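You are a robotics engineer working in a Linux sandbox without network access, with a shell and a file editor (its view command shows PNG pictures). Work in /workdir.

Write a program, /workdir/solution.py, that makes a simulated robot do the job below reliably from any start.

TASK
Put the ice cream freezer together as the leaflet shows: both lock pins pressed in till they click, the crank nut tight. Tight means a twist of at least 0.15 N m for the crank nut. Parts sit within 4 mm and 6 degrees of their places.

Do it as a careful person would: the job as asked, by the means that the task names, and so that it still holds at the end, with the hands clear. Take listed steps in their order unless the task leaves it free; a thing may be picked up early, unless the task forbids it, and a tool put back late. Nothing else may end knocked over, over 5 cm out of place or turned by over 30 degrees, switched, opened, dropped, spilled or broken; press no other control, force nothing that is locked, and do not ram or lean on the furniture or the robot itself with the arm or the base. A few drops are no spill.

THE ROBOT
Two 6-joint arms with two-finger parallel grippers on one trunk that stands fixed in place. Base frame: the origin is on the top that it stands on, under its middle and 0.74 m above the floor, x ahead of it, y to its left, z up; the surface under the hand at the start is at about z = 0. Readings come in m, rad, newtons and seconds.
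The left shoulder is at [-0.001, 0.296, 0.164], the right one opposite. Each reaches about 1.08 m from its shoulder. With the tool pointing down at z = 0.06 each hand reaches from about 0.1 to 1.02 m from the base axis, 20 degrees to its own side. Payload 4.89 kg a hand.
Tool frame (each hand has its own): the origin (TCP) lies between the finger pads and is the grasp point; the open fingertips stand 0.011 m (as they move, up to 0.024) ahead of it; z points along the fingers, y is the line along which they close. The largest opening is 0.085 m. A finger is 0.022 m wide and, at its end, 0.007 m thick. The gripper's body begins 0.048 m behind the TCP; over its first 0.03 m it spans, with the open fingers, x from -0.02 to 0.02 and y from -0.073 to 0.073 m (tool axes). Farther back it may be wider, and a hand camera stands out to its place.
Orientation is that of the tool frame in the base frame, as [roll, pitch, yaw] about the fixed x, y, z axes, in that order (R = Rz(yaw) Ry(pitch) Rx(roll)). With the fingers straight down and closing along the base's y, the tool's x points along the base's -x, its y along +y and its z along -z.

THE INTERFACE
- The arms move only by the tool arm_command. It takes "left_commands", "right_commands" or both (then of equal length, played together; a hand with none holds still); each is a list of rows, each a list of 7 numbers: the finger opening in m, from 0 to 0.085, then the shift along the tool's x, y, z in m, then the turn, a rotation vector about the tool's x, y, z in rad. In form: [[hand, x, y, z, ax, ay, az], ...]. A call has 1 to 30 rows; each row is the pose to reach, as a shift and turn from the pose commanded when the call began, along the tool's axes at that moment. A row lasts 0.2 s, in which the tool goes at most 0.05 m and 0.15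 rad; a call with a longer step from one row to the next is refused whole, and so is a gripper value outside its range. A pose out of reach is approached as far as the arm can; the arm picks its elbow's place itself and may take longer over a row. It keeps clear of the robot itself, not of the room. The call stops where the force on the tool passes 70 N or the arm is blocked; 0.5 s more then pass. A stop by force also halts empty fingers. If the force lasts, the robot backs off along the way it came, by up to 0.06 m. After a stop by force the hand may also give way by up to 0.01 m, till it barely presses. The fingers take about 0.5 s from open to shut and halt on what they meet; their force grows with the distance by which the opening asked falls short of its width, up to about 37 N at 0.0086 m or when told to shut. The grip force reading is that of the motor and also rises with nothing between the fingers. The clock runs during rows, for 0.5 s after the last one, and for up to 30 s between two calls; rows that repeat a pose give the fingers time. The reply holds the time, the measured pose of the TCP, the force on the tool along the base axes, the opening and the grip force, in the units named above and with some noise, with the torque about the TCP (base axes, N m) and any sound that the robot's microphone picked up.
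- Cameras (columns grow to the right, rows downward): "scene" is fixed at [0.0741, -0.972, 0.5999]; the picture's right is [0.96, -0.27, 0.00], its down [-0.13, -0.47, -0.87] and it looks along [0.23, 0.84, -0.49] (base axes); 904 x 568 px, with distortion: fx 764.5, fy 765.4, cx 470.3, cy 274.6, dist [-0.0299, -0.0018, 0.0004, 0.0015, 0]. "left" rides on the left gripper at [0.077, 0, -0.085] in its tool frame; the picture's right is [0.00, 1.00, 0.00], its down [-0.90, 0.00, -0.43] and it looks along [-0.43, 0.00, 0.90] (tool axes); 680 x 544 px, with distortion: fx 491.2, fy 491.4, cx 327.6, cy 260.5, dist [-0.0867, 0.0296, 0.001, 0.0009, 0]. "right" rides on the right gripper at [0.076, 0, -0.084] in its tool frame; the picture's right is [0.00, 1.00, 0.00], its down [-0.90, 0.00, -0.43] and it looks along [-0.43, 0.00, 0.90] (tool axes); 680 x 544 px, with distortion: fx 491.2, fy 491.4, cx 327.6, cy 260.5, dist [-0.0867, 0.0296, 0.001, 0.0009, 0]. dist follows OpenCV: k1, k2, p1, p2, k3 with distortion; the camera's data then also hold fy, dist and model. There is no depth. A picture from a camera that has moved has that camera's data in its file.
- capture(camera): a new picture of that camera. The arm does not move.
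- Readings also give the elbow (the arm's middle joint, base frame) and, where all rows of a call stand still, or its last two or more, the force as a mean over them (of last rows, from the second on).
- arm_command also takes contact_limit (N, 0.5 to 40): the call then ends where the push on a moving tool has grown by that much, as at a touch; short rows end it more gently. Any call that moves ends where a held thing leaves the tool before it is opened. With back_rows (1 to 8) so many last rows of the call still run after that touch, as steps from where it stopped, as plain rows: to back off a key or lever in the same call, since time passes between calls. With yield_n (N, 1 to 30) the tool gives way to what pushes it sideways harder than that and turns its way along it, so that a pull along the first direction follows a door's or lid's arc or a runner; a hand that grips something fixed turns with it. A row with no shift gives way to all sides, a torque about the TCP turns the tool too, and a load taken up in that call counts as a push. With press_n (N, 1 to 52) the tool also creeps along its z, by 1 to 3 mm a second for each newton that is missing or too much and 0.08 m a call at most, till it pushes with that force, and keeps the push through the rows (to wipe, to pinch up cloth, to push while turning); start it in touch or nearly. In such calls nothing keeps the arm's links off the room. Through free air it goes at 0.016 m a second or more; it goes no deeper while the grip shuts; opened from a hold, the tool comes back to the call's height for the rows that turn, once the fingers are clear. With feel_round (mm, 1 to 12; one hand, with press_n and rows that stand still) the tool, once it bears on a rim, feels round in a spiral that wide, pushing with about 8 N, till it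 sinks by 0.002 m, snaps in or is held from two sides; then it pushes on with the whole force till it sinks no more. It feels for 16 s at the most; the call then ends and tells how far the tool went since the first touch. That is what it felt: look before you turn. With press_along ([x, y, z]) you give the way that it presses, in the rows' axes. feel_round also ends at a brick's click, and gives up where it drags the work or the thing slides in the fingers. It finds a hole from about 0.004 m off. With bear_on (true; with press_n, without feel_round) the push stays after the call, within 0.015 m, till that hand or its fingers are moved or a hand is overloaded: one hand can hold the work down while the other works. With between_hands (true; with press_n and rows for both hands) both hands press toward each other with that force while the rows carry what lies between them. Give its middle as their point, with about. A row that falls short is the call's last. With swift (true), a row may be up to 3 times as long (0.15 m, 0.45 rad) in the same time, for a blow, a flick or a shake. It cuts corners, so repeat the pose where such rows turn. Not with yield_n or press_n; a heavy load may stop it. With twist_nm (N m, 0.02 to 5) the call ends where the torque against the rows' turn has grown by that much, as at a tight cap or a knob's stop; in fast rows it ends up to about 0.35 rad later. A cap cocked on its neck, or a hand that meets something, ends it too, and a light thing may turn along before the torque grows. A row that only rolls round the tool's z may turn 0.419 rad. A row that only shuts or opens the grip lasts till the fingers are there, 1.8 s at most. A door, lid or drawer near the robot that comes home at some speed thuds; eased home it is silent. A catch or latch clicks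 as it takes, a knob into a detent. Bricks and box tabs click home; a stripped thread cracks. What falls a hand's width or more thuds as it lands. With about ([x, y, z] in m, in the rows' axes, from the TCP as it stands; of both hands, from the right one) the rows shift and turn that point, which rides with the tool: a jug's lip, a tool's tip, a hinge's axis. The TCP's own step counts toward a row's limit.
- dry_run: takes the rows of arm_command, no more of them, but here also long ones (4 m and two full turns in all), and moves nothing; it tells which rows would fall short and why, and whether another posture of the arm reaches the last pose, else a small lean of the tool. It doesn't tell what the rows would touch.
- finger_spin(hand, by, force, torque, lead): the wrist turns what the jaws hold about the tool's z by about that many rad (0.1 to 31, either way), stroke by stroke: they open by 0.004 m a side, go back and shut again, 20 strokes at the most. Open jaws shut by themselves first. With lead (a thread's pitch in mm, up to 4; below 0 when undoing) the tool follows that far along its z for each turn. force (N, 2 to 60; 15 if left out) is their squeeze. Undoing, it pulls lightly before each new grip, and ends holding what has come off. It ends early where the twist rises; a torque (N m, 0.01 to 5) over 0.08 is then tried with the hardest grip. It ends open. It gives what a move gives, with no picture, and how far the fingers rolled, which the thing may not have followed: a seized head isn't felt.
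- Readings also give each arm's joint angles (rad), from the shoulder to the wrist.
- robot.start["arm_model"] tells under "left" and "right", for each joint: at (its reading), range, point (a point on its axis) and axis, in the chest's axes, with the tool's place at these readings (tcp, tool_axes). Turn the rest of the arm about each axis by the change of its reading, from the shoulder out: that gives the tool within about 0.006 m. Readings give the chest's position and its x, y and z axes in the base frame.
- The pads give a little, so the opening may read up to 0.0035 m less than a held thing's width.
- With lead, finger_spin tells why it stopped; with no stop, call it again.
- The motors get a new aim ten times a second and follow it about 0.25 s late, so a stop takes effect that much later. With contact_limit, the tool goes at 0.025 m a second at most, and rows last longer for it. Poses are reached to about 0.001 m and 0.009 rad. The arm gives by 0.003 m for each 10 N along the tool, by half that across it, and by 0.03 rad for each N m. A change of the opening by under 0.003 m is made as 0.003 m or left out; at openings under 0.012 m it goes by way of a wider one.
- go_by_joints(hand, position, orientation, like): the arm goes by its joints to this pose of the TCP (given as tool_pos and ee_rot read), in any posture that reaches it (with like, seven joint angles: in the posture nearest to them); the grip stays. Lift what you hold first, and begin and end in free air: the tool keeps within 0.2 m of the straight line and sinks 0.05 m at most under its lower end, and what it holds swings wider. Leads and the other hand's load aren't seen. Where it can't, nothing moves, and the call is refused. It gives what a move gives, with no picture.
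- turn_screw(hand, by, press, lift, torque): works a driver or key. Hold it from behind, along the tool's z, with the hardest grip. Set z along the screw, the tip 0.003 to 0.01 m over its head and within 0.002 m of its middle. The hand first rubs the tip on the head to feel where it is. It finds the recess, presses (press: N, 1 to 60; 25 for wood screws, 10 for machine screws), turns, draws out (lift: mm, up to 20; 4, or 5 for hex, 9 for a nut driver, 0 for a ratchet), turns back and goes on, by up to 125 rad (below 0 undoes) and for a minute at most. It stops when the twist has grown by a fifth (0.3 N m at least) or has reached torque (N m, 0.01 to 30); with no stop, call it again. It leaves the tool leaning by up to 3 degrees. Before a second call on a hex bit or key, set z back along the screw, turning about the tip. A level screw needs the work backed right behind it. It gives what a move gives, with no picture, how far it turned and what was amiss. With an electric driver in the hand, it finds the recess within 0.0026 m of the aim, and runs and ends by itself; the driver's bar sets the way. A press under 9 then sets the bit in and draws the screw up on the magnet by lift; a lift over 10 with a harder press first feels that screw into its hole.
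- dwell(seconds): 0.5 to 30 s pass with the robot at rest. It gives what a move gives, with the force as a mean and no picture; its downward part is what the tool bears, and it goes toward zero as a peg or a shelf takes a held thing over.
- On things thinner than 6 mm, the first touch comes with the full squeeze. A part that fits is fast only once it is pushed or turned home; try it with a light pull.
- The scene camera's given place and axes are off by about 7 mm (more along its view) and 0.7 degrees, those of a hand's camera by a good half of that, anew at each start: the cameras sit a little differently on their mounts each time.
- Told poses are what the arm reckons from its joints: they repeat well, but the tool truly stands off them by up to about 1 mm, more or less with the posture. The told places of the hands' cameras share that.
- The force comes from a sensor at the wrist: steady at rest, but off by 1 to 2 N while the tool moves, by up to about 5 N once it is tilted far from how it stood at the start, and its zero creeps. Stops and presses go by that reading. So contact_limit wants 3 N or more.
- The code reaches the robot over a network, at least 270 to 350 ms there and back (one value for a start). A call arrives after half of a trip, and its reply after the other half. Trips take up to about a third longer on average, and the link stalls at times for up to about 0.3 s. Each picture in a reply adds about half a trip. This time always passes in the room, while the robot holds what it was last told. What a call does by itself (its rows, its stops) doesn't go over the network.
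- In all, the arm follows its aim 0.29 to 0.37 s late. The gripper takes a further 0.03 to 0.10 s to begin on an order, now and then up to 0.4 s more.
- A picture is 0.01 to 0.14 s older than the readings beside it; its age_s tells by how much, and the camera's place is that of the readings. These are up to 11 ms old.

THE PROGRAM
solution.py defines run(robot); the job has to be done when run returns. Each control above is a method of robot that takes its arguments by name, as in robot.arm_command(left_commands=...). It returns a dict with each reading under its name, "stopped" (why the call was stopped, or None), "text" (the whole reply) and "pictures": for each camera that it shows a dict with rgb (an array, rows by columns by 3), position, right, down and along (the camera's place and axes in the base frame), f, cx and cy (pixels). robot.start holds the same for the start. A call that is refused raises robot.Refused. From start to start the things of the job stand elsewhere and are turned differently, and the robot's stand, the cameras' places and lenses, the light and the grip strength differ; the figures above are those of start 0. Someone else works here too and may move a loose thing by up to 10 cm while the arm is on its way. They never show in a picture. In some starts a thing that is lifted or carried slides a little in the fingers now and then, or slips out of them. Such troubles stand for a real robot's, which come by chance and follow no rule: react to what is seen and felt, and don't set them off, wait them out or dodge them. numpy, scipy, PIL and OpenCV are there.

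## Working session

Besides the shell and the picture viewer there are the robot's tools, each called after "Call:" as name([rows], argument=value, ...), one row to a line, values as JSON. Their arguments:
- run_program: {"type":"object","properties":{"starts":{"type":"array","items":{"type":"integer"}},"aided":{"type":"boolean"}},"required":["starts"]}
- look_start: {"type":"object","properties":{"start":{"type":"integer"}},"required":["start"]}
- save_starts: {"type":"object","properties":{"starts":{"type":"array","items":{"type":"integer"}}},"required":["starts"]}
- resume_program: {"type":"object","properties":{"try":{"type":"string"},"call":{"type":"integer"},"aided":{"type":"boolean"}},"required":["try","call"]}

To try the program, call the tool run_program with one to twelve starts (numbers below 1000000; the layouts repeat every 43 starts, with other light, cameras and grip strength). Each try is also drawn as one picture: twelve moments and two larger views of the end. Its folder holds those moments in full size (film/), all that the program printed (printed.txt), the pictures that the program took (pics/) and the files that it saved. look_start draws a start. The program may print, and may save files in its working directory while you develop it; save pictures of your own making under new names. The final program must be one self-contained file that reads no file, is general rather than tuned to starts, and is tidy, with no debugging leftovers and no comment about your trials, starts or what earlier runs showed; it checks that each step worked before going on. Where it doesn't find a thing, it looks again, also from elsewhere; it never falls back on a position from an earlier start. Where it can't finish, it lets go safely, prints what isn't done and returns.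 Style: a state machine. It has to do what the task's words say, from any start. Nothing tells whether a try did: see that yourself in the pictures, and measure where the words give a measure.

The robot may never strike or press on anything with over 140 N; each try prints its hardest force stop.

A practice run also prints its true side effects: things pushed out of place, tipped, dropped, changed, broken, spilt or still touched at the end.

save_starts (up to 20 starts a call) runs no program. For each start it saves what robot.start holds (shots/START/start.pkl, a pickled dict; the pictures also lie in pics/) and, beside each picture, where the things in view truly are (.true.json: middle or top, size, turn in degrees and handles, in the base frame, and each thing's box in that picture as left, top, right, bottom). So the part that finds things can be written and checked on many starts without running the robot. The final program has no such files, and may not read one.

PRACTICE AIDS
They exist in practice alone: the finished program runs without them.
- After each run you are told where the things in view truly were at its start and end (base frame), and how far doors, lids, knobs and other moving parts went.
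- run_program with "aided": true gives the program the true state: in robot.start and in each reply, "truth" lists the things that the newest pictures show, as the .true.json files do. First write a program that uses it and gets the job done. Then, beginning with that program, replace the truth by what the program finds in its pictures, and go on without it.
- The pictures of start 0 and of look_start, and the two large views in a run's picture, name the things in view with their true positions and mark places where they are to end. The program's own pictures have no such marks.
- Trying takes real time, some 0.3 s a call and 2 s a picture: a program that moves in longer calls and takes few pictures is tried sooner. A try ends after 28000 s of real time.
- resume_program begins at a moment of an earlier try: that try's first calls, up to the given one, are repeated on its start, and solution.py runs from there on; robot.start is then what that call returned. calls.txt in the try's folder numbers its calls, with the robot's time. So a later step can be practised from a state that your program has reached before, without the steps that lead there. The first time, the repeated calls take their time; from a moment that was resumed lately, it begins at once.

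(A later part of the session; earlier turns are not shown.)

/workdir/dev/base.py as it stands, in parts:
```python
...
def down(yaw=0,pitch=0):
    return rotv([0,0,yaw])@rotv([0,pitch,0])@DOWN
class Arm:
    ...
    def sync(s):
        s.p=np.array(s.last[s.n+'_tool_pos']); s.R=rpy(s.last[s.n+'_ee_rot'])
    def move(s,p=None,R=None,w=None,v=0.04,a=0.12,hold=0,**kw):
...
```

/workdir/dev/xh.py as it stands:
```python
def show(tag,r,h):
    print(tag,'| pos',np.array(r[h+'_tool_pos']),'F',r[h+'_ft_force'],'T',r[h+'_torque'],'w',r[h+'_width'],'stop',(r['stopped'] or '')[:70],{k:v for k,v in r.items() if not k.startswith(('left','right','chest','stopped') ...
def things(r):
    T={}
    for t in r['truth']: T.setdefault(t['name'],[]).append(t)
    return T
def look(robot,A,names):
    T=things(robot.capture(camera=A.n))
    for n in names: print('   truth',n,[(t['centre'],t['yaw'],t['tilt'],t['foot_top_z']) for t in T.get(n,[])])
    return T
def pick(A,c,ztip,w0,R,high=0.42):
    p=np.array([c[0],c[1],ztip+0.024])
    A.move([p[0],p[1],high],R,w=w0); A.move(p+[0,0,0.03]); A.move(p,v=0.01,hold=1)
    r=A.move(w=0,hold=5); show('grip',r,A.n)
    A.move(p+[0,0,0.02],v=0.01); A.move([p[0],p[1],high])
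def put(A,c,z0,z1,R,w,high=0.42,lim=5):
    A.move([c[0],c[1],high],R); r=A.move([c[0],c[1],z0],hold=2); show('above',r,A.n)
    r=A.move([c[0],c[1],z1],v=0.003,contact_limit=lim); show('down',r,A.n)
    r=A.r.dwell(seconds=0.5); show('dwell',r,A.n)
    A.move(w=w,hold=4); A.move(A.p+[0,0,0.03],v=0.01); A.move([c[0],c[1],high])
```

Call:
run_program(starts=[68], aided=true)

```text
start 68: the program ran to its end; ended at 316 s after 145 calls; force stops 0; side effects: none; picture: runs/015_start68/film.png
truly, at the start (base frame, m): freezer tub middle [0.367, 0.086, 0.094], turned -88.0 degrees; cream can middle [0.534, 0.508, 0.064], turned 146.0 degrees; dasher middle [0.387, 0.39, 0.104], turned -98.0 degrees; can lid middle [0.234, 0.296, 0.015], turned 80.0 degrees; freezer bridge middle [0.499, -0.205, 0.009], turned -73.0 degrees; bearing bush middle [0.294, -0.303, 0.012], turned -10.0 degrees; freezer crank middle [0.28, -0.116, 0.026], turned 165.0 degrees; lock pin middle [0.513, -0.016, 0.011], turned -106.0 degrees; lock pin middle [0.304, -0.441, 0.011], turned 145.0 degrees; crank nut middle [0.152, -0.054, 0.012], turned -142.0 degrees; leaflet middle [0.681, 0.095, 0.133], turned -90.0 degrees; pin holder middle [0.375, -0.18, 0.015], turned -90.0 degrees
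truly, at the end (base frame, m): freezer tub middle [0.367, 0.086, 0.094], turned -88.0 degrees; cream can middle [0.366, 0.086, 0.08], turned 144.0 degrees; dasher middle [0.367, 0.086, 0.124], turned -98.0 degrees; can lid middle [0.366, 0.086, 0.15], turned 79.0 degrees; freezer bridge middle [0.367, 0.086, 0.185], turned -88.0 degrees; bearing bush middle [0.366, 0.086, 0.201], turned -11.0 degrees; freezer crank middle [0.28, -0.116, 0.026], turned 165.0 degrees; lock pin middle [0.37, -0.014, 0.186], turned -90.0 degrees; lock pin middle [0.364, 0.186, 0.186], turned -170.0 degrees; crank nut middle [0.152, -0.054, 0.012], turned -142.0 degrees
ime_s': 270.8}
push | pos [0.3624 0.1869 0.2403] F [-1.1, 0.2, 14.0] T [-0.12, 0.14, 0.0] w 0.0 stop  {'time_s': 272.1}
push | pos [0.3624 0.1874 0.2394] F [-1.4, -0.8, 17.4] T [-0.12, 0.09, 0.01] w 0.0 stop  {'time_s': 273.5}
push | pos [0.3624 0.1871 0.2338] F [-1.3, -1.2, 13.2] T [-0.07, 0.14, 0.02] w 0.0 stop  {'time_s': 274.8, 'heard': 'snap'}
push | pos [0.3629 0.187  0.2326] F [-2.9, -2.0, 16.8] T [-0.14, 0.2, 0.0] w 0.0 stop  {'time_s': 276.2}
push | pos [0.3627 0.187  0.2325] F [-2.4, -3.5, 23.4] T [-0.21, 0.24, -0.04] w 0.0 stop  {'time_s': 277.5}
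push | pos [0.3626 0.187  0.2324] F [-3.1, -5.0, 29.1] T [-0.2, 0.21, -0.02] w 0.0 stop  {'time_s': 278.9}
   truth lock pin [([0.37, -0.014, 0.186], -90.0, 0, [0.163, 0.208]), ([0.364, 0.186, 0.186], -170.0, 1, [0.163, 0.208])]
   truth freezer bridge [([0.367, 0.086, 0.185], -88.0, 0, [0.176, 0.194])]
   truth freezer tub [([0.367, 0.086, 0.094], -88.0, 0, [0.0, 0.187])]
   truth lock pin [([0.37, -0.014, 0.186], -90.0, 0, [0.163, 0.208]), ([0.364, 0.186, 0.186], -170.0, 0, [0.163, 0.208])]
   truth freezer bridge [([0.367, 0.086, 0.185], -88.0, 0, [0.176, 0.194])]
   truth freezer tub [([0.367, 0.086, 0.094], -88.0, 0, [0.0, 0.187])]
grip | pos [ 0.2959 -0.3028  0.0366] F [0.6, 0.5, 0.2] T [-0.08, 0.08, -0.01] w 0.0292 stop  {'time_s': 294.3}
above | pos [0.3677 0.0858 0.275 ] F [0.5, 0.6, -1.4] T [-0.08, 0.09, 0.0] w 0.0292 stop  {'time_s': 304.1}
STOP stopped in row 19 (right hand): the force on the tool changed by as much as was asked; the
down | pos [0.3684 0.0861 0.2258] F [1.4, 0.9, -0.9] T [-0.04, 0.09, 0.0] w 0.0292 stop stopped in row 19 (right hand): the force on the tool changed by as mu {'time_s': 308.6}
dwell | pos [0.3684 0.0861 0.2258] F [0.9, 0.7, -2.0] T [-0.04, 0.07, 0.0] w 0.0292 stop  {'time_s': 309.9}
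   truth cream can [([0.366, 0.086, 0.08], 144.0, 0, [0.016, 0.144])]
   truth dasher [([0.367, 0.086, 0.124], -98.0, 0, [0.02, 0.228])]
   truth can lid [([0.366, 0.086, 0.15], 79.0, 0, [0.135, 0.165])]
   truth freezer bridge [([0.367, 0.086, 0.185], -88.0, 0, [0.176, 0.194])]
   truth freezer tub [([0.367, 0.086, 0.094], -88.0, 0, [0.0, 0.187])]
   truth lock pin [([0.37, -0.014, 0.186], -90.0, 0, [0.163, 0.208]), ([0.364, 0.186, 0.186], -170.0, 0, [0.163, 0.208])]
   truth bearing bush [([0.366, 0.086, 0.201], -11.0, 0, [0.189, 0.212])]
   truth freezer crank [([0.28, -0.116, 0.026], 165.0, 0, [0.0, 0.052])]
   truth crank nut [([0.152, -0.054, 0.012], -142.0, 0, [0.0, 0.024])]
```

```bash
cd /workdir && sed 's/stopped in row.*asked[^{]*//; s/stop stopped[^{]*/STOPPED /' runs/015_start68/printed.txt | cut -c1-170 | grep -v "^STOP"; tail -1 runs/015_start68/calls.txt
```

```text
grip | pos [0.4896 0.5078 0.1241] F [-0.6, 0.4, 0.5] T [-0.04, 0.06, 0.0] w 0.0036 stop  {'time_s': 15.3}
above | pos [0.3217 0.0857 0.1803] F [0.1, 0.2, -1.9] T [-0.02, 0.09, 0.02] w 0.0036 stop  {'time_s': 25.1}
down | pos [0.3225 0.0855 0.1403] F [-0.1, 0.3, -1.5] T [-0.02, 0.07, 0.01] w 0.0036 STOPPED {'time_s': 29.0}
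dwell | pos [0.3226 0.0855 0.1406] F [0.0, 0.2, -1.4] T [0.0, 0.08, 0.02] w 0.0036 stop  {'time_s': 30.4}
grip | pos [0.3856 0.3902 0.1646] F [-0.4, -0.1, 0.7] T [-0.04, 0.02, 0.0] w 0.0121 stop  {'time_s': 46.7}
above | pos [0.3658 0.0869 0.2194] F [-0.1, -0.2, -1.0] T [0.03, -0.02, 0.03] w 0.0121 stop  {'time_s': 55.5}
down | pos [0.3669 0.0864 0.1844] F [-0.2, 0.1, 0.7] T [0.01, -0.03, 0.03] w 0.0121 STOPPED {'time_s': 59.2}
dwell | pos [0.3668 0.0865 0.1844] F [0.5, -0.3, 0.3] T [0.03, 0.01, 0.04] w 0.0121 stop  {'time_s': 60.5}
grip | pos [0.2389 0.2936 0.0393] F [0.4, -0.2, 0.1] T [-0.01, 0.08, 0.03] w 0.0316 stop  {'time_s': 79.3}
set | pos [0.3689 0.3543 0.0392] F [0.8, -0.2, 0.7] T [-0.01, 0.12, 0.04] w 0.0316 STOPPED {'time_s': 86.0}
   truth can lid [([0.363, 0.356, 0.015], 81.0, 0, [0.0, 0.03])]
grip | pos [0.3627 0.3556 0.038 ] F [-0.1, 0.1, 0.8] T [-0.02, -0.04, 0.03] w 0.0308 stop  {'time_s': 101.9}
above | pos [0.366  0.0857 0.2751] F [0.0, -0.1, -0.5] T [0.03, 0.02, 0.02] w 0.0308 stop  {'time_s': 110.7}
down | pos [0.3661 0.086  0.1797] F [0.7, 0.2, 0.9] T [-0.03, 0.05, 0.03] w 0.0308 STOPPED {'time_s': 119.4}
dwell | pos [0.3661 0.086  0.1796] F [0.7, -0.1, 0.5] T [0.02, 0.05, 0.03] w 0.0308 stop  {'time_s': 120.7}
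   truth can lid [([0.366, 0.086, 0.15], 79.0, 0, [0.135, 0.165])]
grip | pos [ 0.498  -0.2054  0.0228] F [-0.8, -0.2, 0.2] T [0.04, -0.05, 0.03] w 0.05 stop  {'time_s': 141.5}
above | pos [0.3666 0.0856 0.2648] F [0.3, 0.1, -5.0] T [-0.01, 0.08, 0.01] w 0.05 stop  {'time_s': 150.8}
down | pos [0.3665 0.0862 0.1987] F [0.3, 0.6, -3.2] T [-0.11, 0.03, 0.02] w 0.05 STOPPED {'time_s': 156.7}
dwell | pos [0.3665 0.0862 0.1987] F [0.3, 0.9, -3.6] T [-0.13, 0.02, 0.03] w 0.05 stop  {'time_s': 158.0}
   truth freezer bridge [([0.367, 0.086, 0.185], -88.0, 0, [0.176, 0.194])]
at | pos [0.5192 0.0045 0.0263] F [0.9, -0.7, 2.0] T [0.3, 0.02, -0.08] w 0.0405 stop  {'time_s': 177.9}
grip | pos [0.5192 0.0046 0.0265] F [0.6, -0.8, 2.2] T [0.29, -0.01, -0.07] w 0.0219 stop  {'time_s': 180.2}
   truth lock pin [([0.371, -0.015, 0.223], -90.0, 0, [0.2, 0.246]), ([0.304, -0.441, 0.011], 145.0, 90, [0.0, 0.022])]
in | pos [ 0.3695 -0.0293  0.2229] F [-1.8, 0.9, 0.7] T [-0.19, -0.14, -0.18] w 0.0219 STOPPED {'time_s': 194.9}
[ 0.3702 -0.0295  0.2119]
touch | pos [ 0.3709 -0.0145  0.2485] F [0.6, 1.3, 0.1] T [-0.18, 0.12, -0.01] w 0.0 STOPPED {'time_s': 205.3}
push | pos [ 0.3711 -0.0143  0.2482] F [0.0, 0.7, 5.9] T [-0.15, 0.08, 0.02] w 0.0 stop  {'time_s': 206.7}
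push | pos [ 0.3718 -0.0139  0.2456] F [0.4, 0.0, 4.9] T [-0.1, 0.13, 0.01] w 0.0 stop  {'time_s': 208.0}
push | pos [ 0.3713 -0.0143  0.2423] F [0.0, -0.2, 4.7] T [-0.02, 0.08, 0.01] w 0.0 stop  {'time_s': 209.3}
push | pos [ 0.3716 -0.0139  0.2414] F [-0.2, -0.8, 9.0] T [-0.06, 0.15, 0.02] w 0.0 stop  {'time_s': 210.7}
push | pos [ 0.3715 -0.0141  0.2405] F [-0.7, -0.3, 15.4] T [-0.09, 0.15, 0.01] w 0.0 stop  {'time_s': 212.0}
push | pos [ 0.3714 -0.0141  0.2397] F [0.4, -1.3, 20.4] T [-0.06, 0.25, 0.02] w 0.0 stop  {'time_s': 213.3}
push | pos [ 0.3717 -0.0138  0.2336] F [-1.8, -1.2, 13.9] T [-0.21, 0.11, 0.02] w 0.0 stop  {'time_s': 214.7}
push | pos [ 0.3713 -0.014   0.2323] F [-3.3, -2.5, 16.8] T [-0.18, 0.16, 0.0] w 0.0 stop  {'time_s': 216.1, 'heard': 'snap'}
push | pos [ 0.3713 -0.014   0.2323] F [-4.3, -3.5, 22.3] T [-0.18, 0.2, 0.0] w 0.0 stop  {'time_s': 217.4}
push | pos [ 0.3713 -0.0141  0.2322] F [-5.4, -4.5, 29.4] T [-0.23, 0.25, 0.01] w 0.0 stop  {'time_s': 218.8}
   truth lock pin [([0.37, -0.014, 0.186], -90.0, 1, [0.163, 0.208]), ([0.304, -0.441, 0.011], 145.0, 90, [0.0, 0.022])]
   truth freezer bridge [([0.367, 0.086, 0.185], -88.0, 0, [0.176, 0.194])]
   truth freezer tub [([0.367, 0.086, 0.094], -88.0, 0, [0.0, 0.187])]
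   truth lock pin [([0.37, -0.014, 0.186], -90.0, 0, [0.163, 0.208]), ([0.304, -0.441, 0.011], 145.0, 90, [0.0, 0.022])]
   truth freezer bridge [([0.367, 0.086, 0.185], -88.0, 0, [0.176, 0.194])]
   truth freezer tub [([0.367, 0.086, 0.094], -88.0, 0, [0.0, 0.187])]
at | pos [ 0.3204 -0.4529  0.0263] F [-1.1, -1.3, 2.3] T [0.05, -0.28, -0.18] w 0.0399 stop  {'time_s': 235.4}
grip | pos [ 0.3205 -0.453   0.0264] F [-1.2, -1.2, 3.0] T [0.02, -0.29, -0.17] w 0.0219 stop  {'time_s': 237.8}
   truth lock pin [([0.37, -0.014, 0.186], -90.0, 0, [0.163, 0.208]), ([0.364, 0.186, 0.223], -171.0, 0, [0.2, 0.246])]
in | pos [0.3486 0.1829 0.2237] F [0.6, 1.6, -0.6] T [-0.32, 0.04, -0.2] w 0.0219 STOPPED {'time_s': 254.7}
[0.3479 0.1832 0.2119]
touch | pos [0.3624 0.1868 0.2482] F [0.2, 0.1, 0.1] T [-0.01, 0.07, 0.01] w 0.0 STOPPED {'time_s': 265.2}
push | pos [0.3624 0.1869 0.2477] F [-0.2, -0.5, 4.4] T [0.0, 0.07, 0.01] w 0.0 stop  {'time_s': 266.7}
push | pos [0.3624 0.1872 0.2446] F [-0.5, 0.3, 4.3] T [-0.12, 0.06, 0.0] w 0.0 stop  {'time_s': 268.1}
push | pos [0.3631 0.1867 0.2419] F [-1.2, 0.5, 5.3] T [-0.13, 0.04, 0.01] w 0.0 stop  {'time_s': 269.4}
push | pos [0.3628 0.187  0.2412] F [-1.1, -0.2, 8.9] T [-0.16, 0.09, 0.02] w 0.0 stop  {'time_s': 270.8}
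push | pos [0.3624 0.1869 0.2403] F [-1.1, 0.2, 14.0] T [-0.12, 0.14, 0.0] w 0.0 stop  {'time_s': 272.1}
push | pos [0.3624 0.1874 0.2394] F [-1.4, -0.8, 17.4] T [-0.12, 0.09, 0.01] w 0.0 stop  {'time_s': 273.5}
push | pos [0.3624 0.1871 0.2338] F [-1.3, -1.2, 13.2] T [-0.07, 0.14, 0.02] w 0.0 stop  {'time_s': 274.8, 'heard': 'snap'}
push | pos [0.3629 0.187  0.2326] F [-2.9, -2.0, 16.8] T [-0.14, 0.2, 0.0] w 0.0 stop  {'time_s': 276.2}
push | pos [0.3627 0.187  0.2325] F [-2.4, -3.5, 23.4] T [-0.21, 0.24, -0.04] w 0.0 stop  {'time_s': 277.5}
push | pos [0.3626 0.187  0.2324] F [-3.1, -5.0, 29.1] T [-0.2, 0.21, -0.02] w 0.0 stop  {'time_s': 278.9}
   truth lock pin [([0.37, -0.014, 0.186], -90.0, 0, [0.163, 0.208]), ([0.364, 0.186, 0.186], -170.0, 1, [0.163, 0.208])]
   truth freezer bridge [([0.367, 0.086, 0.185], -88.0, 0, [0.176, 0.194])]
   truth freezer tub [([0.367, 0.086, 0.094], -88.0, 0, [0.0, 0.187])]
   truth lock pin [([0.37, -0.014, 0.186], -90.0, 0, [0.163, 0.208]), ([0.364, 0.186, 0.186], -170.0, 0, [0.163, 0.208])]
   truth freezer bridge [([0.367, 0.086, 0.185], -88.0, 0, [0.176, 0.194])]
   truth freezer tub [([0.367, 0.086, 0.094], -88.0, 0, [0.0, 0.187])]
grip | pos [ 0.2959 -0.3028  0.0366] F [0.6, 0.5, 0.2] T [-0.08, 0.08, -0.01] w 0.0292 stop  {'time_s': 294.3}
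above | pos [0.3677 0.0858 0.275 ] F [0.5, 0.6, -1.4] T [-0.08, 0.09, 0.0] w 0.0292 stop  {'time_s': 304.1}
down | pos [0.3684 0.0861 0.2258] F [1.4, 0.9, -0.9] T [-0.04, 0.09, 0.0] w 0.0292 STOPPED {'time_s': 308.6}
dwell | pos [0.3684 0.0861 0.2258] F [0.9, 0.7, -2.0] T [-0.04, 0.07, 0.0] w 0.0292 stop  {'time_s': 309.9}
   truth cream can [([0.366, 0.086, 0.08], 144.0, 0, [0.016, 0.144])]
   truth dasher [([0.367, 0.086, 0.124], -98.0, 0, [0.02, 0.228])]
   truth can lid [([0.366, 0.086, 0.15], 79.0, 0, [0.135, 0.165])]
   truth freezer bridge [([0.367, 0.086, 0.185], -88.0, 0, [0.176, 0.194])]
   truth freezer tub [([0.367, 0.086, 0.094], -88.0, 0, [0.0, 0.187])]
   truth lock pin [([0.37, -0.014, 0.186], -90.0, 0, [0.163, 0.208]), ([0.364, 0.186, 0.186], -170.0, 0, [0.163, 0.208])]
   truth bearing bush [([0.366, 0.086, 0.201], -11.0, 0, [0.189, 0.212])]
   truth freezer crank [([0.28, -0.116, 0.026], 165.0, 0, [0.0, 0.052])]
   truth crank nut [([0.152, -0.054, 0.012], -142.0, 0, [0.0, 0.024])]
145 316.1 s capture
```

```bash
cd /workdir && cat > dev/x6.py <<'E'
ALL=['dasher','bearing bush','freezer crank','crank nut']
def run(robot):
    R=Arm(robot,'right'); A=R
    tub=np.array([0.3667,0.086,0]); ty=np.radians(-88); ax=np.array([np.cos(ty),np.sin(ty),0]); h=tub
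    A.move(h+[0,0,0.27],down(),w=0.015,hold=2)
    r=A.move(h+[0,0,0.22],v=0.002,contact_limit=4); show('touch',r,'right'); p0=A.p.copy()
    for k in range(10):
        r=A.move(p0-[0,0,0.002*(k+1)],hold=1); show('push',r,'right')
    A.move(h+[0,0,0.4],v=0.02); look(robot,A,ALL)
    cy=np.radians(165); hub=np.array([0.28,-0.116,0])-0.0373*np.array([np.cos(cy),np.sin(cy),0])
    pick(R,hub,0.001,0.045,down(cy))
    put(R,tub,0.265,0.22,down(ty-np.radians(50)+2*np.pi),0.04); look(robot,R,ALL)
    pick(R,[0.152,-0.054],0.004,0.045,down(np.radians(-142+135+90)))
    A.move(h+[0,0,0.4],down()); A.move(h+[0,0,0.27],hold=2)
    r=A.move(h+[0,0,0.24],v=0.002,contact_limit=4); show('touch',r,'right'); look(robot,R,ALL)
    for k in range(6):
        r=robot.finger_spin(hand='right',by=20,force=15,torque=0.3,lead=1.25); show('spin',r,'right'); look(robot,R,ALL)
        print(r['text'][r['text'].index('chest axes'):])
        if 'twist' in r['text']: break
    A.last=r; A.sync(); A.w=r['right_width']; A.move(A.p+[0,0,0.1],v=0.02); look(robot,R,ALL)
E
cat dev/base.py dev/xh.py dev/x6.py > solution.py
```

```text
(no output)
```

Call:
resume_program(try="015_start68", call=144, aided=true)

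```text
start 68: the program ran to its end; ended at 778 s after 52 calls; force stops 0; side effects: none; picture: runs/016_start68/film.png
truly, at the start (base frame, m): freezer tub middle [0.367, 0.086, 0.094], turned -88.0 degrees; cream can middle [0.534, 0.508, 0.064], turned 146.0 degrees; dasher middle [0.387, 0.39, 0.104], turned -98.0 degrees; can lid middle [0.234, 0.296, 0.015], turned 80.0 degrees; freezer bridge middle [0.499, -0.205, 0.009], turned -73.0 degrees; bearing bush middle [0.294, -0.303, 0.012], turned -10.0 degrees; freezer crank middle [0.28, -0.116, 0.026], turned 165.0 degrees; lock pin middle [0.513, -0.016, 0.011], turned -106.0 degrees; lock pin middle [0.304, -0.441, 0.011], turned 145.0 degrees; crank nut middle [0.152, -0.054, 0.012], turned -142.0 degrees; leaflet middle [0.681, 0.095, 0.133], turned -90.0 degrees; pin holder middle [0.375, -0.18, 0.015], turned -90.0 degrees
truly, at the end (base frame, m): freezer tub middle [0.367, 0.086, 0.094], turned -88.0 degrees; cream can middle [0.366, 0.087, 0.08], turned 142.0 degrees; can lid middle [0.366, 0.087, 0.15], turned 77.0 degrees; freezer bridge middle [0.366, 0.087, 0.185], turned -88.0 degrees; bearing bush middle [0.367, 0.087, 0.192], turned -12.0 degrees; freezer crank middle [0.344, 0.117, 0.231], turned 127.0 degrees; lock pin middle [0.37, -0.014, 0.186], turned -90.0 degrees; lock pin middle [0.364, 0.186, 0.186], turned -170.0 degrees; crank nut middle [0.367, 0.088, 0.231], turned 39.0 degrees; leaflet middle [0.681, 0.095, 0.133], turned -90.0 degrees; pin holder middle [0.375, -0.18, 0.015], turned -90.0 degrees
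st axes: [[1.0, 0.0, 0.0], [0.0, 1.0, 0.0], [0.0, 0.0, 1.0]]
fingers rolled: 15.708
strokes: 6
spin | pos [0.366  0.0856 0.2524] F [0.4, 0.8, -0.2] T [-0.09, 0.08, 0.0] w 0.044 stop  {'time_s': 587.9, 'fingers rolled': 15.533, 'strokes': 6}
   truth dasher [([0.365, 0.088, 0.124], -31.0, 1, [0.02, 0.229])]
   truth bearing bush [([0.366, 0.087, 0.192], -11.0, 0, [0.18, 0.203])]
   truth freezer crank [([0.382, 0.052, 0.228], -66.0, 5, [0.198, 0.258])]
   truth crank nut [([0.366, 0.086, 0.232], -145.0, 1, [0.22, 0.245])]
chest axes: [[1.0, 0.0, 0.0], [0.0, 1.0, 0.0], [0.0, 0.0, 1.0]]
fingers rolled: 15.533
strokes: 6
spin | pos [0.366  0.087  0.2517] F [0.7, 0.8, -0.3] T [-0.09, 0.12, 0.0] w 0.044 stop  {'time_s': 649.2, 'fingers rolled': 15.708, 'strokes': 6}
   truth dasher [([0.366, 0.086, 0.124], 161.0, 0, [0.02, 0.228])]
   truth bearing bush [([0.366, 0.087, 0.192], -11.0, 0, [0.18, 0.203])]
   truth freezer crank [([0.347, 0.117, 0.231], 122.0, 0, [0.205, 0.257])]
   truth crank nut [([0.366, 0.086, 0.231], 36.0, 0, [0.219, 0.243])]
chest axes: [[1.0, 0.0, 0.0], [0.0, 1.0, 0.0], [0.0, 0.0, 1.0]]
fingers rolled: 15.708
strokes: 6
spin | pos [0.3662 0.0881 0.2521] F [0.1, 0.4, -0.4] T [-0.07, 0.01, 0.0] w 0.044 stop  {'time_s': 711.7, 'fingers rolled': 15.708, 'strokes': 6}
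   truth dasher [([0.366, 0.087, 0.124], -15.0, 0, [0.02, 0.228])]
   truth bearing bush [([0.366, 0.087, 0.192], -11.0, 0, [0.18, 0.203])]
   truth freezer crank [([0.388, 0.058, 0.231], -54.0, 0, [0.205, 0.257])]
   truth crank nut [([0.366, 0.087, 0.231], -142.0, 0, [0.219, 0.243])]
chest axes: [[1.0, 0.0, 0.0], [0.0, 1.0, 0.0], [0.0, 0.0, 1.0]]
fingers rolled: 15.708
strokes: 6
spin | pos [0.3665 0.0871 0.2538] F [1.0, 0.3, -0.5] T [-0.02, 0.16, 0.0] w 0.0444 stop  {'time_s': 774.8, 'fingers rolled': 15.708, 'strokes': 6}
   truth dasher [([0.367, 0.088, 0.124], 167.0, 0, [0.02, 0.228])]
   truth bearing bush [([0.367, 0.087, 0.192], -12.0, 0, [0.18, 0.203])]
   truth freezer crank [([0.344, 0.117, 0.231], 127.0, 0, [0.205, 0.257])]
   truth crank nut [([0.367, 0.088, 0.231], 39.0, 0, [0.219, 0.243])]
chest axes: [[1.0, 0.0, 0.0], [0.0, 1.0, 0.0], [0.0, 0.0, 1.0]]
fingers rolled: 15.708
strokes: 6
   truth dasher [([0.367, 0.088, 0.124], 167.0, 0, [0.02, 0.228])]
   truth bearing bush [([0.367, 0.087, 0.192], -12.0, 0, [0.18, 0.203])]
   truth freezer crank [([0.344, 0.117, 0.231], 127.0, 0, [0.205, 0.257])]
   truth crank nut [([0.367, 0.088, 0.231], 39.0, 0, [0.219, 0.243])]
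```

```bash
cd /workdir && sed 's/stopped in row.*asked[^{]*//; s/stop stopped[^{]*/STOPPED /' runs/016_start68/printed.txt | cut -c1-370 | grep -v "^STOP"; tail -12 runs/016_start68/calls.txt
```

```text
touch | pos [0.3674 0.0857 0.2366] F [0.0, 0.1, -0.6] T [-0.02, 0.03, -0.02] w 0.0151 STOPPED {'time_s': 322.8}
push | pos [0.3673 0.0858 0.2358] F [-0.1, -0.2, 2.2] T [0.0, 0.07, -0.02] w 0.0151 stop  {'time_s': 324.2}
push | pos [0.3673 0.0859 0.2358] F [-0.7, -1.0, 6.7] T [-0.04, 0.1, -0.01] w 0.0151 stop  {'time_s': 325.5}
push | pos [0.3674 0.0859 0.2356] F [-0.9, -1.3, 10.8] T [-0.08, 0.13, -0.01] w 0.0151 stop  {'time_s': 326.9}
push | pos [0.3676 0.0858 0.2341] F [-1.1, -1.8, 12.0] T [-0.1, 0.15, -0.01] w 0.0151 stop  {'time_s': 328.2}
push | pos [0.3676 0.0857 0.2336] F [-0.8, -0.2, 13.7] T [-0.08, 0.14, -0.03] w 0.0151 stop  {'time_s': 329.5}
push | pos [0.3679 0.0862 0.2331] F [-2.5, -3.2, 18.0] T [-0.09, 0.16, 0.0] w 0.0156 stop  {'time_s': 330.9}
push | pos [0.3677 0.0859 0.2313] F [-1.3, -1.8, 17.9] T [-0.04, 0.23, 0.01] w 0.0156 stop  {'time_s': 332.2}
push | pos [0.3677 0.0859 0.2309] F [-2.1, -2.0, 22.4] T [-0.11, 0.21, 0.0] w 0.0156 stop  {'time_s': 333.6}
push | pos [0.3679 0.0856 0.2297] F [-1.6, -1.5, 22.2] T [-0.08, 0.22, -0.01] w 0.0156 stop  {'time_s': 334.9}
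push | pos [0.368  0.0861 0.2274] F [-2.0, -1.0, 23.3] T [-0.13, 0.21, -0.03] w 0.0156 stop  {'time_s': 337.0}
   truth dasher [([0.367, 0.086, 0.124], -99.0, 0, [0.02, 0.228])]
   truth bearing bush [([0.367, 0.086, 0.192], -11.0, 0, [0.18, 0.203])]
   truth freezer crank [([0.28, -0.116, 0.026], 165.0, 0, [0.0, 0.052])]
   truth crank nut [([0.152, -0.054, 0.012], -142.0, 0, [0.0, 0.024])]
grip | pos [ 0.3165 -0.1261  0.0249] F [0.3, -0.5, -0.5] T [0.05, 0.04, -0.01] w 0.0248 stop  {'time_s': 353.4}
above | pos [0.366  0.0872 0.2651] F [0.5, 0.1, -1.0] T [0.0, 0.05, 0.0] w 0.0248 stop  {'time_s': 362.8}
down | pos [0.3668 0.0873 0.2299] F [0.5, 0.4, 0.5] T [-0.07, 0.01, 0.0] w 0.0248 STOPPED {'time_s': 366.8}
dwell | pos [0.3667 0.0873 0.2299] F [0.5, 0.2, -0.2] T [-0.02, 0.01, -0.01] w 0.0248 stop  {'time_s': 368.1}
   truth dasher [([0.367, 0.086, 0.124], -98.0, 0, [0.02, 0.228])]
   truth bearing bush [([0.366, 0.086, 0.192], -11.0, 0, [0.18, 0.203])]
   truth freezer crank [([0.338, 0.062, 0.229], -139.0, 4, [0.199, 0.258])]
   truth crank nut [([0.152, -0.054, 0.012], -142.0, 0, [0.0, 0.024])]
grip | pos [ 0.1519 -0.0539  0.028 ] F [0.8, 0.4, 0.2] T [-0.05, 0.13, 0.01] w 0.0296 stop  {'time_s': 386.6}
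touch | pos [0.3669 0.0867 0.2543] F [0.9, 0.0, 0.8] T [-0.02, 0.14, 0.03] w 0.0296 STOPPED {'time_s': 400.5}
   truth dasher [([0.367, 0.086, 0.124], -98.0, 0, [0.02, 0.228])]
   truth bearing bush [([0.366, 0.086, 0.192], -11.0, 0, [0.18, 0.203])]
   truth freezer crank [([0.338, 0.062, 0.229], -139.0, 4, [0.199, 0.258])]
   truth crank nut [([0.367, 0.087, 0.238], 136.0, 0, [0.226, 0.25])]
spin | pos [0.3664 0.0877 0.2536] F [0.4, 0.6, -0.1] T [-0.07, 0.07, -0.01] w 0.044 stop  {'time_s': 464.5, 'fingers rolled': 17.628, 'strokes': 7}
   truth dasher [([0.367, 0.088, 0.124], 63.0, 0, [0.02, 0.228])]
   truth bearing bush [([0.367, 0.087, 0.192], -11.0, 0, [0.18, 0.203])]
   truth freezer crank [([0.401, 0.105, 0.229], 27.0, 4, [0.199, 0.258])]
   truth crank nut [([0.367, 0.088, 0.237], -154.0, 0, [0.225, 0.249])]
chest axes: [[1.0, 0.0, 0.0], [0.0, 1.0, 0.0], [0.0, 0.0, 1.0]]
fingers rolled: 17.628
strokes: 7
spin | pos [0.3663 0.0878 0.2535] F [0.7, 0.5, -0.7] T [-0.07, 0.11, -0.01] w 0.044 stop  {'time_s': 526.4, 'fingers rolled': 15.708, 'strokes': 6}
   truth dasher [([0.366, 0.087, 0.124], 40.0, 0, [0.02, 0.228])]
   truth bearing bush [([0.367, 0.087, 0.192], -11.0, 0, [0.18, 0.203])]
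   truth freezer crank [([0.404, 0.091, 0.229], 5.0, 4, [0.199, 0.258])]
   truth crank nut [([0.366, 0.087, 0.235], 25.0, 0, [0.223, 0.247])]
chest axes: [[1.0, 0.0, 0.0], [0.0, 1.0, 0.0], [0.0, 0.0, 1.0]]
fingers rolled: 15.708
strokes: 6
spin | pos [0.366  0.0856 0.2524] F [0.4, 0.8, -0.2] T [-0.09, 0.08, 0.0] w 0.044 stop  {'time_s': 587.9, 'fingers rolled': 15.533, 'strokes': 6}
   truth dasher [([0.365, 0.088, 0.124], -31.0, 1, [0.02, 0.229])]
   truth bearing bush [([0.366, 0.087, 0.192], -11.0, 0, [0.18, 0.203])]
   truth freezer crank [([0.382, 0.052, 0.228], -66.0, 5, [0.198, 0.258])]
   truth crank nut [([0.366, 0.086, 0.232], -145.0, 1, [0.22, 0.245])]
chest axes: [[1.0, 0.0, 0.0], [0.0, 1.0, 0.0], [0.0, 0.0, 1.0]]
fingers rolled: 15.533
strokes: 6
spin | pos [0.366  0.087  0.2517] F [0.7, 0.8, -0.3] T [-0.09, 0.12, 0.0] w 0.044 stop  {'time_s': 649.2, 'fingers rolled': 15.708, 'strokes': 6}
   truth dasher [([0.366, 0.086, 0.124], 161.0, 0, [0.02, 0.228])]
   truth bearing bush [([0.366, 0.087, 0.192], -11.0, 0, [0.18, 0.203])]
   truth freezer crank [([0.347, 0.117, 0.231], 122.0, 0, [0.205, 0.257])]
   truth crank nut [([0.366, 0.086, 0.231], 36.0, 0, [0.219, 0.243])]
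chest axes: [[1.0, 0.0, 0.0], [0.0, 1.0, 0.0], [0.0, 0.0, 1.0]]
fingers rolled: 15.708
strokes: 6
spin | pos [0.3662 0.0881 0.2521] F [0.1, 0.4, -0.4] T [-0.07, 0.01, 0.0] w 0.044 stop  {'time_s': 711.7, 'fingers rolled': 15.708, 'strokes': 6}
   truth dasher [([0.366, 0.087, 0.124], -15.0, 0, [0.02, 0.228])]
   truth bearing bush [([0.366, 0.087, 0.192], -11.0, 0, [0.18, 0.203])]
   truth freezer crank [([0.388, 0.058, 0.231], -54.0, 0, [0.205, 0.257])]
   truth crank nut [([0.366, 0.087, 0.231], -142.0, 0, [0.219, 0.243])]
chest axes: [[1.0, 0.0, 0.0], [0.0, 1.0, 0.0], [0.0, 0.0, 1.0]]
fingers rolled: 15.708
strokes: 6
spin | pos [0.3665 0.0871 0.2538] F [1.0, 0.3, -0.5] T [-0.02, 0.16, 0.0] w 0.0444 stop  {'time_s': 774.8, 'fingers rolled': 15.708, 'strokes': 6}
   truth dasher [([0.367, 0.088, 0.124], 167.0, 0, [0.02, 0.228])]
   truth bearing bush [([0.367, 0.087, 0.192], -12.0, 0, [0.18, 0.203])]
   truth freezer crank [([0.344, 0.117, 0.231], 127.0, 0, [0.205, 0.257])]
   truth crank nut [([0.367, 0.088, 0.231], 39.0, 0, [0.219, 0.243])]
chest axes: [[1.0, 0.0, 0.0], [0.0, 1.0, 0.0], [0.0, 0.0, 1.0]]
fingers rolled: 15.708
strokes: 6
   truth dasher [([0.367, 0.088, 0.124], 167.0, 0, [0.02, 0.228])]
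   truth bearing bush [([0.367, 0.087, 0.192], -12.0, 0, [0.18, 0.203])]
   truth freezer crank [([0.344, 0.117, 0.231], 127.0, 0, [0.205, 0.257])]
   truth crank nut [([0.367, 0.088, 0.231], 39.0, 0, [0.219, 0.243])]
185 526.4 s finger_spin
186 526.7 s capture
187 587.9 s finger_spin
188 588.3 s capture
189 649.2 s finger_spin
190 649.5 s capture
191 711.7 s finger_spin
192 712.0 s capture
193 774.8 s finger_spin
194 775.2 s capture
195 777.3 s arm_command
196 777.6 s capture
```

```bash
cd /workdir && sed -n 178,184p runs/016_start68/calls.txt
cat > dev/x7.py <<'E'
ALL=['dasher','cream can','freezer crank','crank nut','freezer tub']
def look(robot,A,names):
    T=things(robot.capture(camera=A.n))
    print('    ',' '.join(f"{n.split()[-1]}:{t['yaw']:.0f}/t{t['tilt']}/z{t['foot_top_z'][0]*1000:.0f}" for n in names for t in T.get(n,[])))
def run(robot):
    R=Arm(robot,'right'); A=R
    def rows(rs,**k):
        r=robot.arm_command(right_commands=[[float(x) for x in q] for q in rs],**k); A.last=r; A.sync(); return r
    look(robot,A,ALL)
    for k in range(9):
        fwd,back=A.last["right joints allow a turn about the tool's z of"]; print(fwd,back)
        n=int((fwd-0.1)/0.3)
        r=rows([[0,0,0,0,0,0,0]]*4,press_n=12); show('press',r,'right')
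        r=rows([[0,0,0,0,0,0,0.3*(i+1)] for i in range(n)],press_n=12,twist_nm=0.3); show('turn',r,'right'); print(r['stopped'],n*0.3); look(robot,A,ALL)
        if r['stopped']: break
        r=rows([[0.04,0,0,0,0,0,0]]*2)
        fwd,back=r["right joints allow a turn about the tool's z of"]; a=int((-back-0.1)/(np.pi/4))*np.pi/4; n=int(a/0.4)+1
        r=rows([[0.04,0,0,-0.003,0,0,-a*(i+1)/n] for i in range(n)]+[[0,0,0,-0.003,0,0,-a]]*2); show('back',r,'right')
    r=robot.dwell(seconds=0.5); show('dwell',r,'right')
E
cat dev/base.py dev/xh.py dev/x7.py > solution.py
```

```text
178 391.6 s arm_command
179 395.2 s arm_command
180 397.5 s arm_command
181 400.5 s arm_command
182 400.8 s capture
183 464.5 s finger_spin
184 464.8 s capture
```

Call:
resume_program(try="016_start68", call=181, aided=true)

```text
start 68: the program crashed; ended at 409 s after 6 calls; force stops 0; side effects: none; picture: runs/017_start68/film.png
truly, at the start (base frame, m): freezer tub middle [0.367, 0.086, 0.094], turned -88.0 degrees; cream can middle [0.534, 0.508, 0.064], turned 146.0 degrees; dasher middle [0.387, 0.39, 0.104], turned -98.0 degrees; can lid middle [0.234, 0.296, 0.015], turned 80.0 degrees; freezer bridge middle [0.499, -0.205, 0.009], turned -73.0 degrees; bearing bush middle [0.294, -0.303, 0.012], turned -10.0 degrees; freezer crank middle [0.28, -0.116, 0.026], turned 165.0 degrees; lock pin middle [0.513, -0.016, 0.011], turned -106.0 degrees; lock pin middle [0.304, -0.441, 0.011], turned 145.0 degrees; crank nut middle [0.152, -0.054, 0.012], turned -142.0 degrees; leaflet middle [0.681, 0.095, 0.133], turned -90.0 degrees; pin holder middle [0.375, -0.18, 0.015], turned -90.0 degrees
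truly, at the end (base frame, m): freezer tub middle [0.367, 0.086, 0.094], turned -88.0 degrees; cream can middle [0.366, 0.087, 0.08], turned 144.0 degrees; can lid middle [0.366, 0.087, 0.15], turned 79.0 degrees; freezer bridge middle [0.366, 0.086, 0.185], turned -88.0 degrees; bearing bush middle [0.367, 0.087, 0.192], turned -11.0 degrees; freezer crank middle [0.338, 0.062, 0.229], turned -140.0 degrees; lock pin middle [0.37, -0.014, 0.186], turned -90.0 degrees; lock pin middle [0.364, 0.186, 0.186], turned -170.0 degrees; crank nut middle [0.367, 0.086, 0.238], turned 16.0 degrees; leaflet middle [0.681, 0.095, 0.133], turned -90.0 degrees; pin holder middle [0.375, -0.18, 0.015], turned -90.0 degrees
     dasher:-98/t0/z20 can:144/t0/z16 crank:-139/t4/z199 nut:136/t0/z226 tub:-88/t0/z0
2.269 -3.84
press | pos [0.3669 0.0868 0.2541] F [0.1, -1.5, 11.5] T [-0.11, 0.23, 0.03] w 0.0296 stop  {'time_s': 402.7}
turn | pos [0.3665 0.0865 0.2537] F [0.1, -1.2, 11.0] T [-0.19, 0.05, 0.03] w 0.0296 stop  {'time_s': 405.1}
None 2.1
     dasher:-98/t0/z20 can:144/t0/z16 crank:-140/t4/z199 nut:16/t0/z226 tub:-88/t0/z0
Traceback (most recent call last):
  File "solution.py", line 69, in run
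    r=rows([[0.04,0,0,-0.003,0,0,-a*(i+1)/n] for i in range(n)]+[[0,0,0,-0.003,0,0,-a]]*2); show('back',r,'right')
  File "solution.py", line 59, in rows
    r=robot.arm_command(right_commands=[[float(x) for x in q] for q in rs],**k); A.last=r; A.sync(); return r
Refused: row 1 steps farther than a row can; nothing moved
```

```bash
cd /workdir && cut -c1-220 runs/017_start68/printed.txt
```

```text
     dasher:-98/t0/z20 can:144/t0/z16 crank:-139/t4/z199 nut:136/t0/z226 tub:-88/t0/z0
2.269 -3.84
press | pos [0.3669 0.0868 0.2541] F [0.1, -1.5, 11.5] T [-0.11, 0.23, 0.03] w 0.0296 stop  {'time_s': 402.7}
turn | pos [0.3665 0.0865 0.2537] F [0.1, -1.2, 11.0] T [-0.19, 0.05, 0.03] w 0.0296 stop  {'time_s': 405.1}
None 2.1
     dasher:-98/t0/z20 can:144/t0/z16 crank:-140/t4/z199 nut:16/t0/z226 tub:-88/t0/z0
Traceback (most recent call last):
  File "solution.py", line 69, in run
    r=rows([[0.04,0,0,-0.003,0,0,-a*(i+1)/n] for i in range(n)]+[[0,0,0,-0.003,0,0,-a]]*2); show('back',r,'right')
  File "solution.py", line 59, in rows
    r=robot.arm_command(right_commands=[[float(x) for x in q] for q in rs],**k); A.last=r; A.sync(); return r
Refused: row 1 steps farther than a row can; nothing moved
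```

```bash
cd /workdir && python - <<'E'
s=open('dev/x7.py').read()
s=s.replace("r=rows([[0.04,0,0,-0.003,0,0,-a*(i+1)/n]","r=rows([[0.04,0,0,-0.003,0,0,0]]+[[0.04,0,0,-0.003,0,0,-a*(i+1)/n]")
s=s.replace("    r=robot.dwell(seconds=0.5); show('dwell',r,'right')\n","""    r=robot.dwell(seconds=0.5); show('dwell',r,'right')
    for f in (12,20,30):
        r=rows([[0,0,0,0,0,0,0]]*6,press_n=f); show('press',r,'right')
        for k in range(3):
            r=rows([[0,0,0,0,0,0,0.04*(i+1)] for i in range(5)]+[[0,0,0,0,0,0,0.2]]*2,press_n=f); show('turn',r,'right'); look(robot,A,ALL)
""")
open('dev/x7.py','w').write(s)
E
cat dev/base.py dev/xh.py dev/x7.py > solution.py
```

```text
(no output)
```

Call:
resume_program(try="016_start68", call=181, aided=true)

```text
start 68: the program ran to its end; ended at 554 s after 68 calls; force stops 0; side effects: ice bush is still touched; ice crank is still touched; ice knob is still touched; picture: runs/018_start68/film.png
truly, at the start (base frame, m): freezer tub middle [0.367, 0.086, 0.094], turned -88.0 degrees; cream can middle [0.534, 0.508, 0.064], turned 146.0 degrees; dasher middle [0.387, 0.39, 0.104], turned -98.0 degrees; can lid middle [0.234, 0.296, 0.015], turned 80.0 degrees; freezer bridge middle [0.499, -0.205, 0.009], turned -73.0 degrees; bearing bush middle [0.294, -0.303, 0.012], turned -10.0 degrees; freezer crank middle [0.28, -0.116, 0.026], turned 165.0 degrees; lock pin middle [0.513, -0.016, 0.011], turned -106.0 degrees; lock pin middle [0.304, -0.441, 0.011], turned 145.0 degrees; crank nut middle [0.152, -0.054, 0.012], turned -142.0 degrees; leaflet middle [0.681, 0.095, 0.133], turned -90.0 degrees; pin holder middle [0.375, -0.18, 0.015], turned -90.0 degrees
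truly, at the end (base frame, m): freezer tub middle [0.367, 0.086, 0.094], turned -88.0 degrees; cream can middle [0.367, 0.087, 0.08], turned 143.0 degrees; can lid middle [0.368, 0.087, 0.15], turned 77.0 degrees; freezer bridge middle [0.367, 0.086, 0.185], turned -88.0 degrees; bearing bush middle [0.367, 0.087, 0.192], turned -12.0 degrees; freezer crank middle [0.372, 0.125, 0.23], turned 82.0 degrees; lock pin middle [0.37, -0.014, 0.186], turned -90.0 degrees; lock pin middle [0.364, 0.186, 0.186], turned -170.0 degrees; crank nut middle [0.367, 0.087, 0.231], turned -134.0 degrees; leaflet middle [0.681, 0.095, 0.133], turned -90.0 degrees; pin holder middle [0.375, -0.18, 0.015], turned -90.0 degrees
w 0.0292 stop  {'time_s': 506.9}
5.76 -0.175
press | pos [0.3664 0.0866 0.2326] F [-0.4, -0.6, 10.6] T [-0.03, 0.18, 0.0] w 0.0292 stop  {'time_s': 508.6}
turn | pos [0.367  0.0866 0.2315] F [0.5, -2.2, 13.3] T [-0.1, 0.18, 0.02] w 0.0292 stop  {'time_s': 513.2}
None 5.3999999999999995
     can:143/t0/z16 crank:-84/t2/z202 nut:172/t0/z219 tub:-88/t0/z0
back | pos [0.367  0.0865 0.2292] F [0.5, 0.2, 1.0] T [0.02, -0.02, 0.0] w 0.0292 stop  {'time_s': 520.2}
dwell | pos [0.367  0.0865 0.2292] F [0.8, 0.3, 0.9] T [0.0, 0.03, -0.01] w 0.0292 stop  {'time_s': 521.5}
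press | pos [0.3672 0.0866 0.2291] F [-0.5, -1.2, 10.9] T [-0.05, 0.09, -0.01] w 0.0292 stop  {'time_s': 523.7}
turn | pos [0.367  0.0861 0.229 ] F [0.4, -1.2, 11.8] T [-0.13, 0.18, 0.03] w 0.0292 stop  {'time_s': 526.1}
     can:143/t0/z16 crank:167/t2/z202 nut:-44/t0/z219 tub:-88/t0/z0
turn | pos [0.3669 0.0861 0.229 ] F [0.0, -0.8, 14.2] T [-0.14, 0.19, 0.0] w 0.0292 stop  {'time_s': 528.9}
     can:143/t0/z16 crank:164/t2/z202 nut:-56/t0/z219 tub:-88/t0/z0
turn | pos [0.3668 0.0862 0.2289] F [-0.3, -0.8, 13.8] T [-0.25, 0.14, 0.02] w 0.0292 stop  {'time_s': 531.7}
     can:143/t0/z16 crank:152/t2/z202 nut:-67/t0/z219 tub:-88/t0/z0
press | pos [0.367  0.0863 0.2289] F [-0.9, -1.4, 20.0] T [-0.22, 0.19, 0.02] w 0.0292 stop  {'time_s': 534.4}
turn | pos [0.367  0.0864 0.2288] F [-0.6, -1.9, 20.4] T [-0.16, 0.26, 0.05] w 0.0292 stop  {'time_s': 536.9}
     can:143/t0/z16 crank:141/t2/z203 nut:-79/t0/z219 tub:-88/t0/z0
turn | pos [0.3666 0.0866 0.2287] F [0.2, -2.9, 20.5] T [-0.09, 0.19, 0.03] w 0.0292 stop  {'time_s': 539.8}
     can:143/t0/z16 crank:130/t1/z203 nut:-90/t0/z219 tub:-88/t0/z0
turn | pos [0.3668 0.0863 0.2287] F [0.0, -0.3, 19.9] T [0.07, 0.19, 0.02] w 0.0292 stop  {'time_s': 542.6}
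     can:143/t0/z16 crank:119/t1/z203 nut:-102/t0/z219 tub:-88/t0/z0
press | pos [0.367  0.0864 0.2278] F [-0.5, -1.4, 28.2] T [-0.01, 0.03, -0.03] w 0.0299 stop  {'time_s': 545.2}
turn | pos [0.3669 0.0867 0.2265] F [-1.5, -1.4, 30.7] T [-0.06, 0.17, 0.0] w 0.0296 stop  {'time_s': 547.6}
     can:143/t0/z16 crank:105/t1/z203 nut:-111/t0/z219 tub:-88/t0/z0
turn | pos [0.3669 0.0866 0.2263] F [-0.7, -3.7, 29.4] T [-0.13, 0.17, 0.06] w 0.0296 stop  {'time_s': 550.4}
     can:143/t0/z16 crank:94/t1/z203 nut:-122/t0/z219 tub:-88/t0/z0
turn | pos [0.3667 0.0868 0.2262] F [-1.7, -0.4, 28.4] T [-0.03, 0.19, 0.06] w 0.0296 stop  {'time_s': 553.3}
     can:143/t0/z16 crank:82/t1/z203 nut:-134/t0/z219 tub:-88/t0/z0
```

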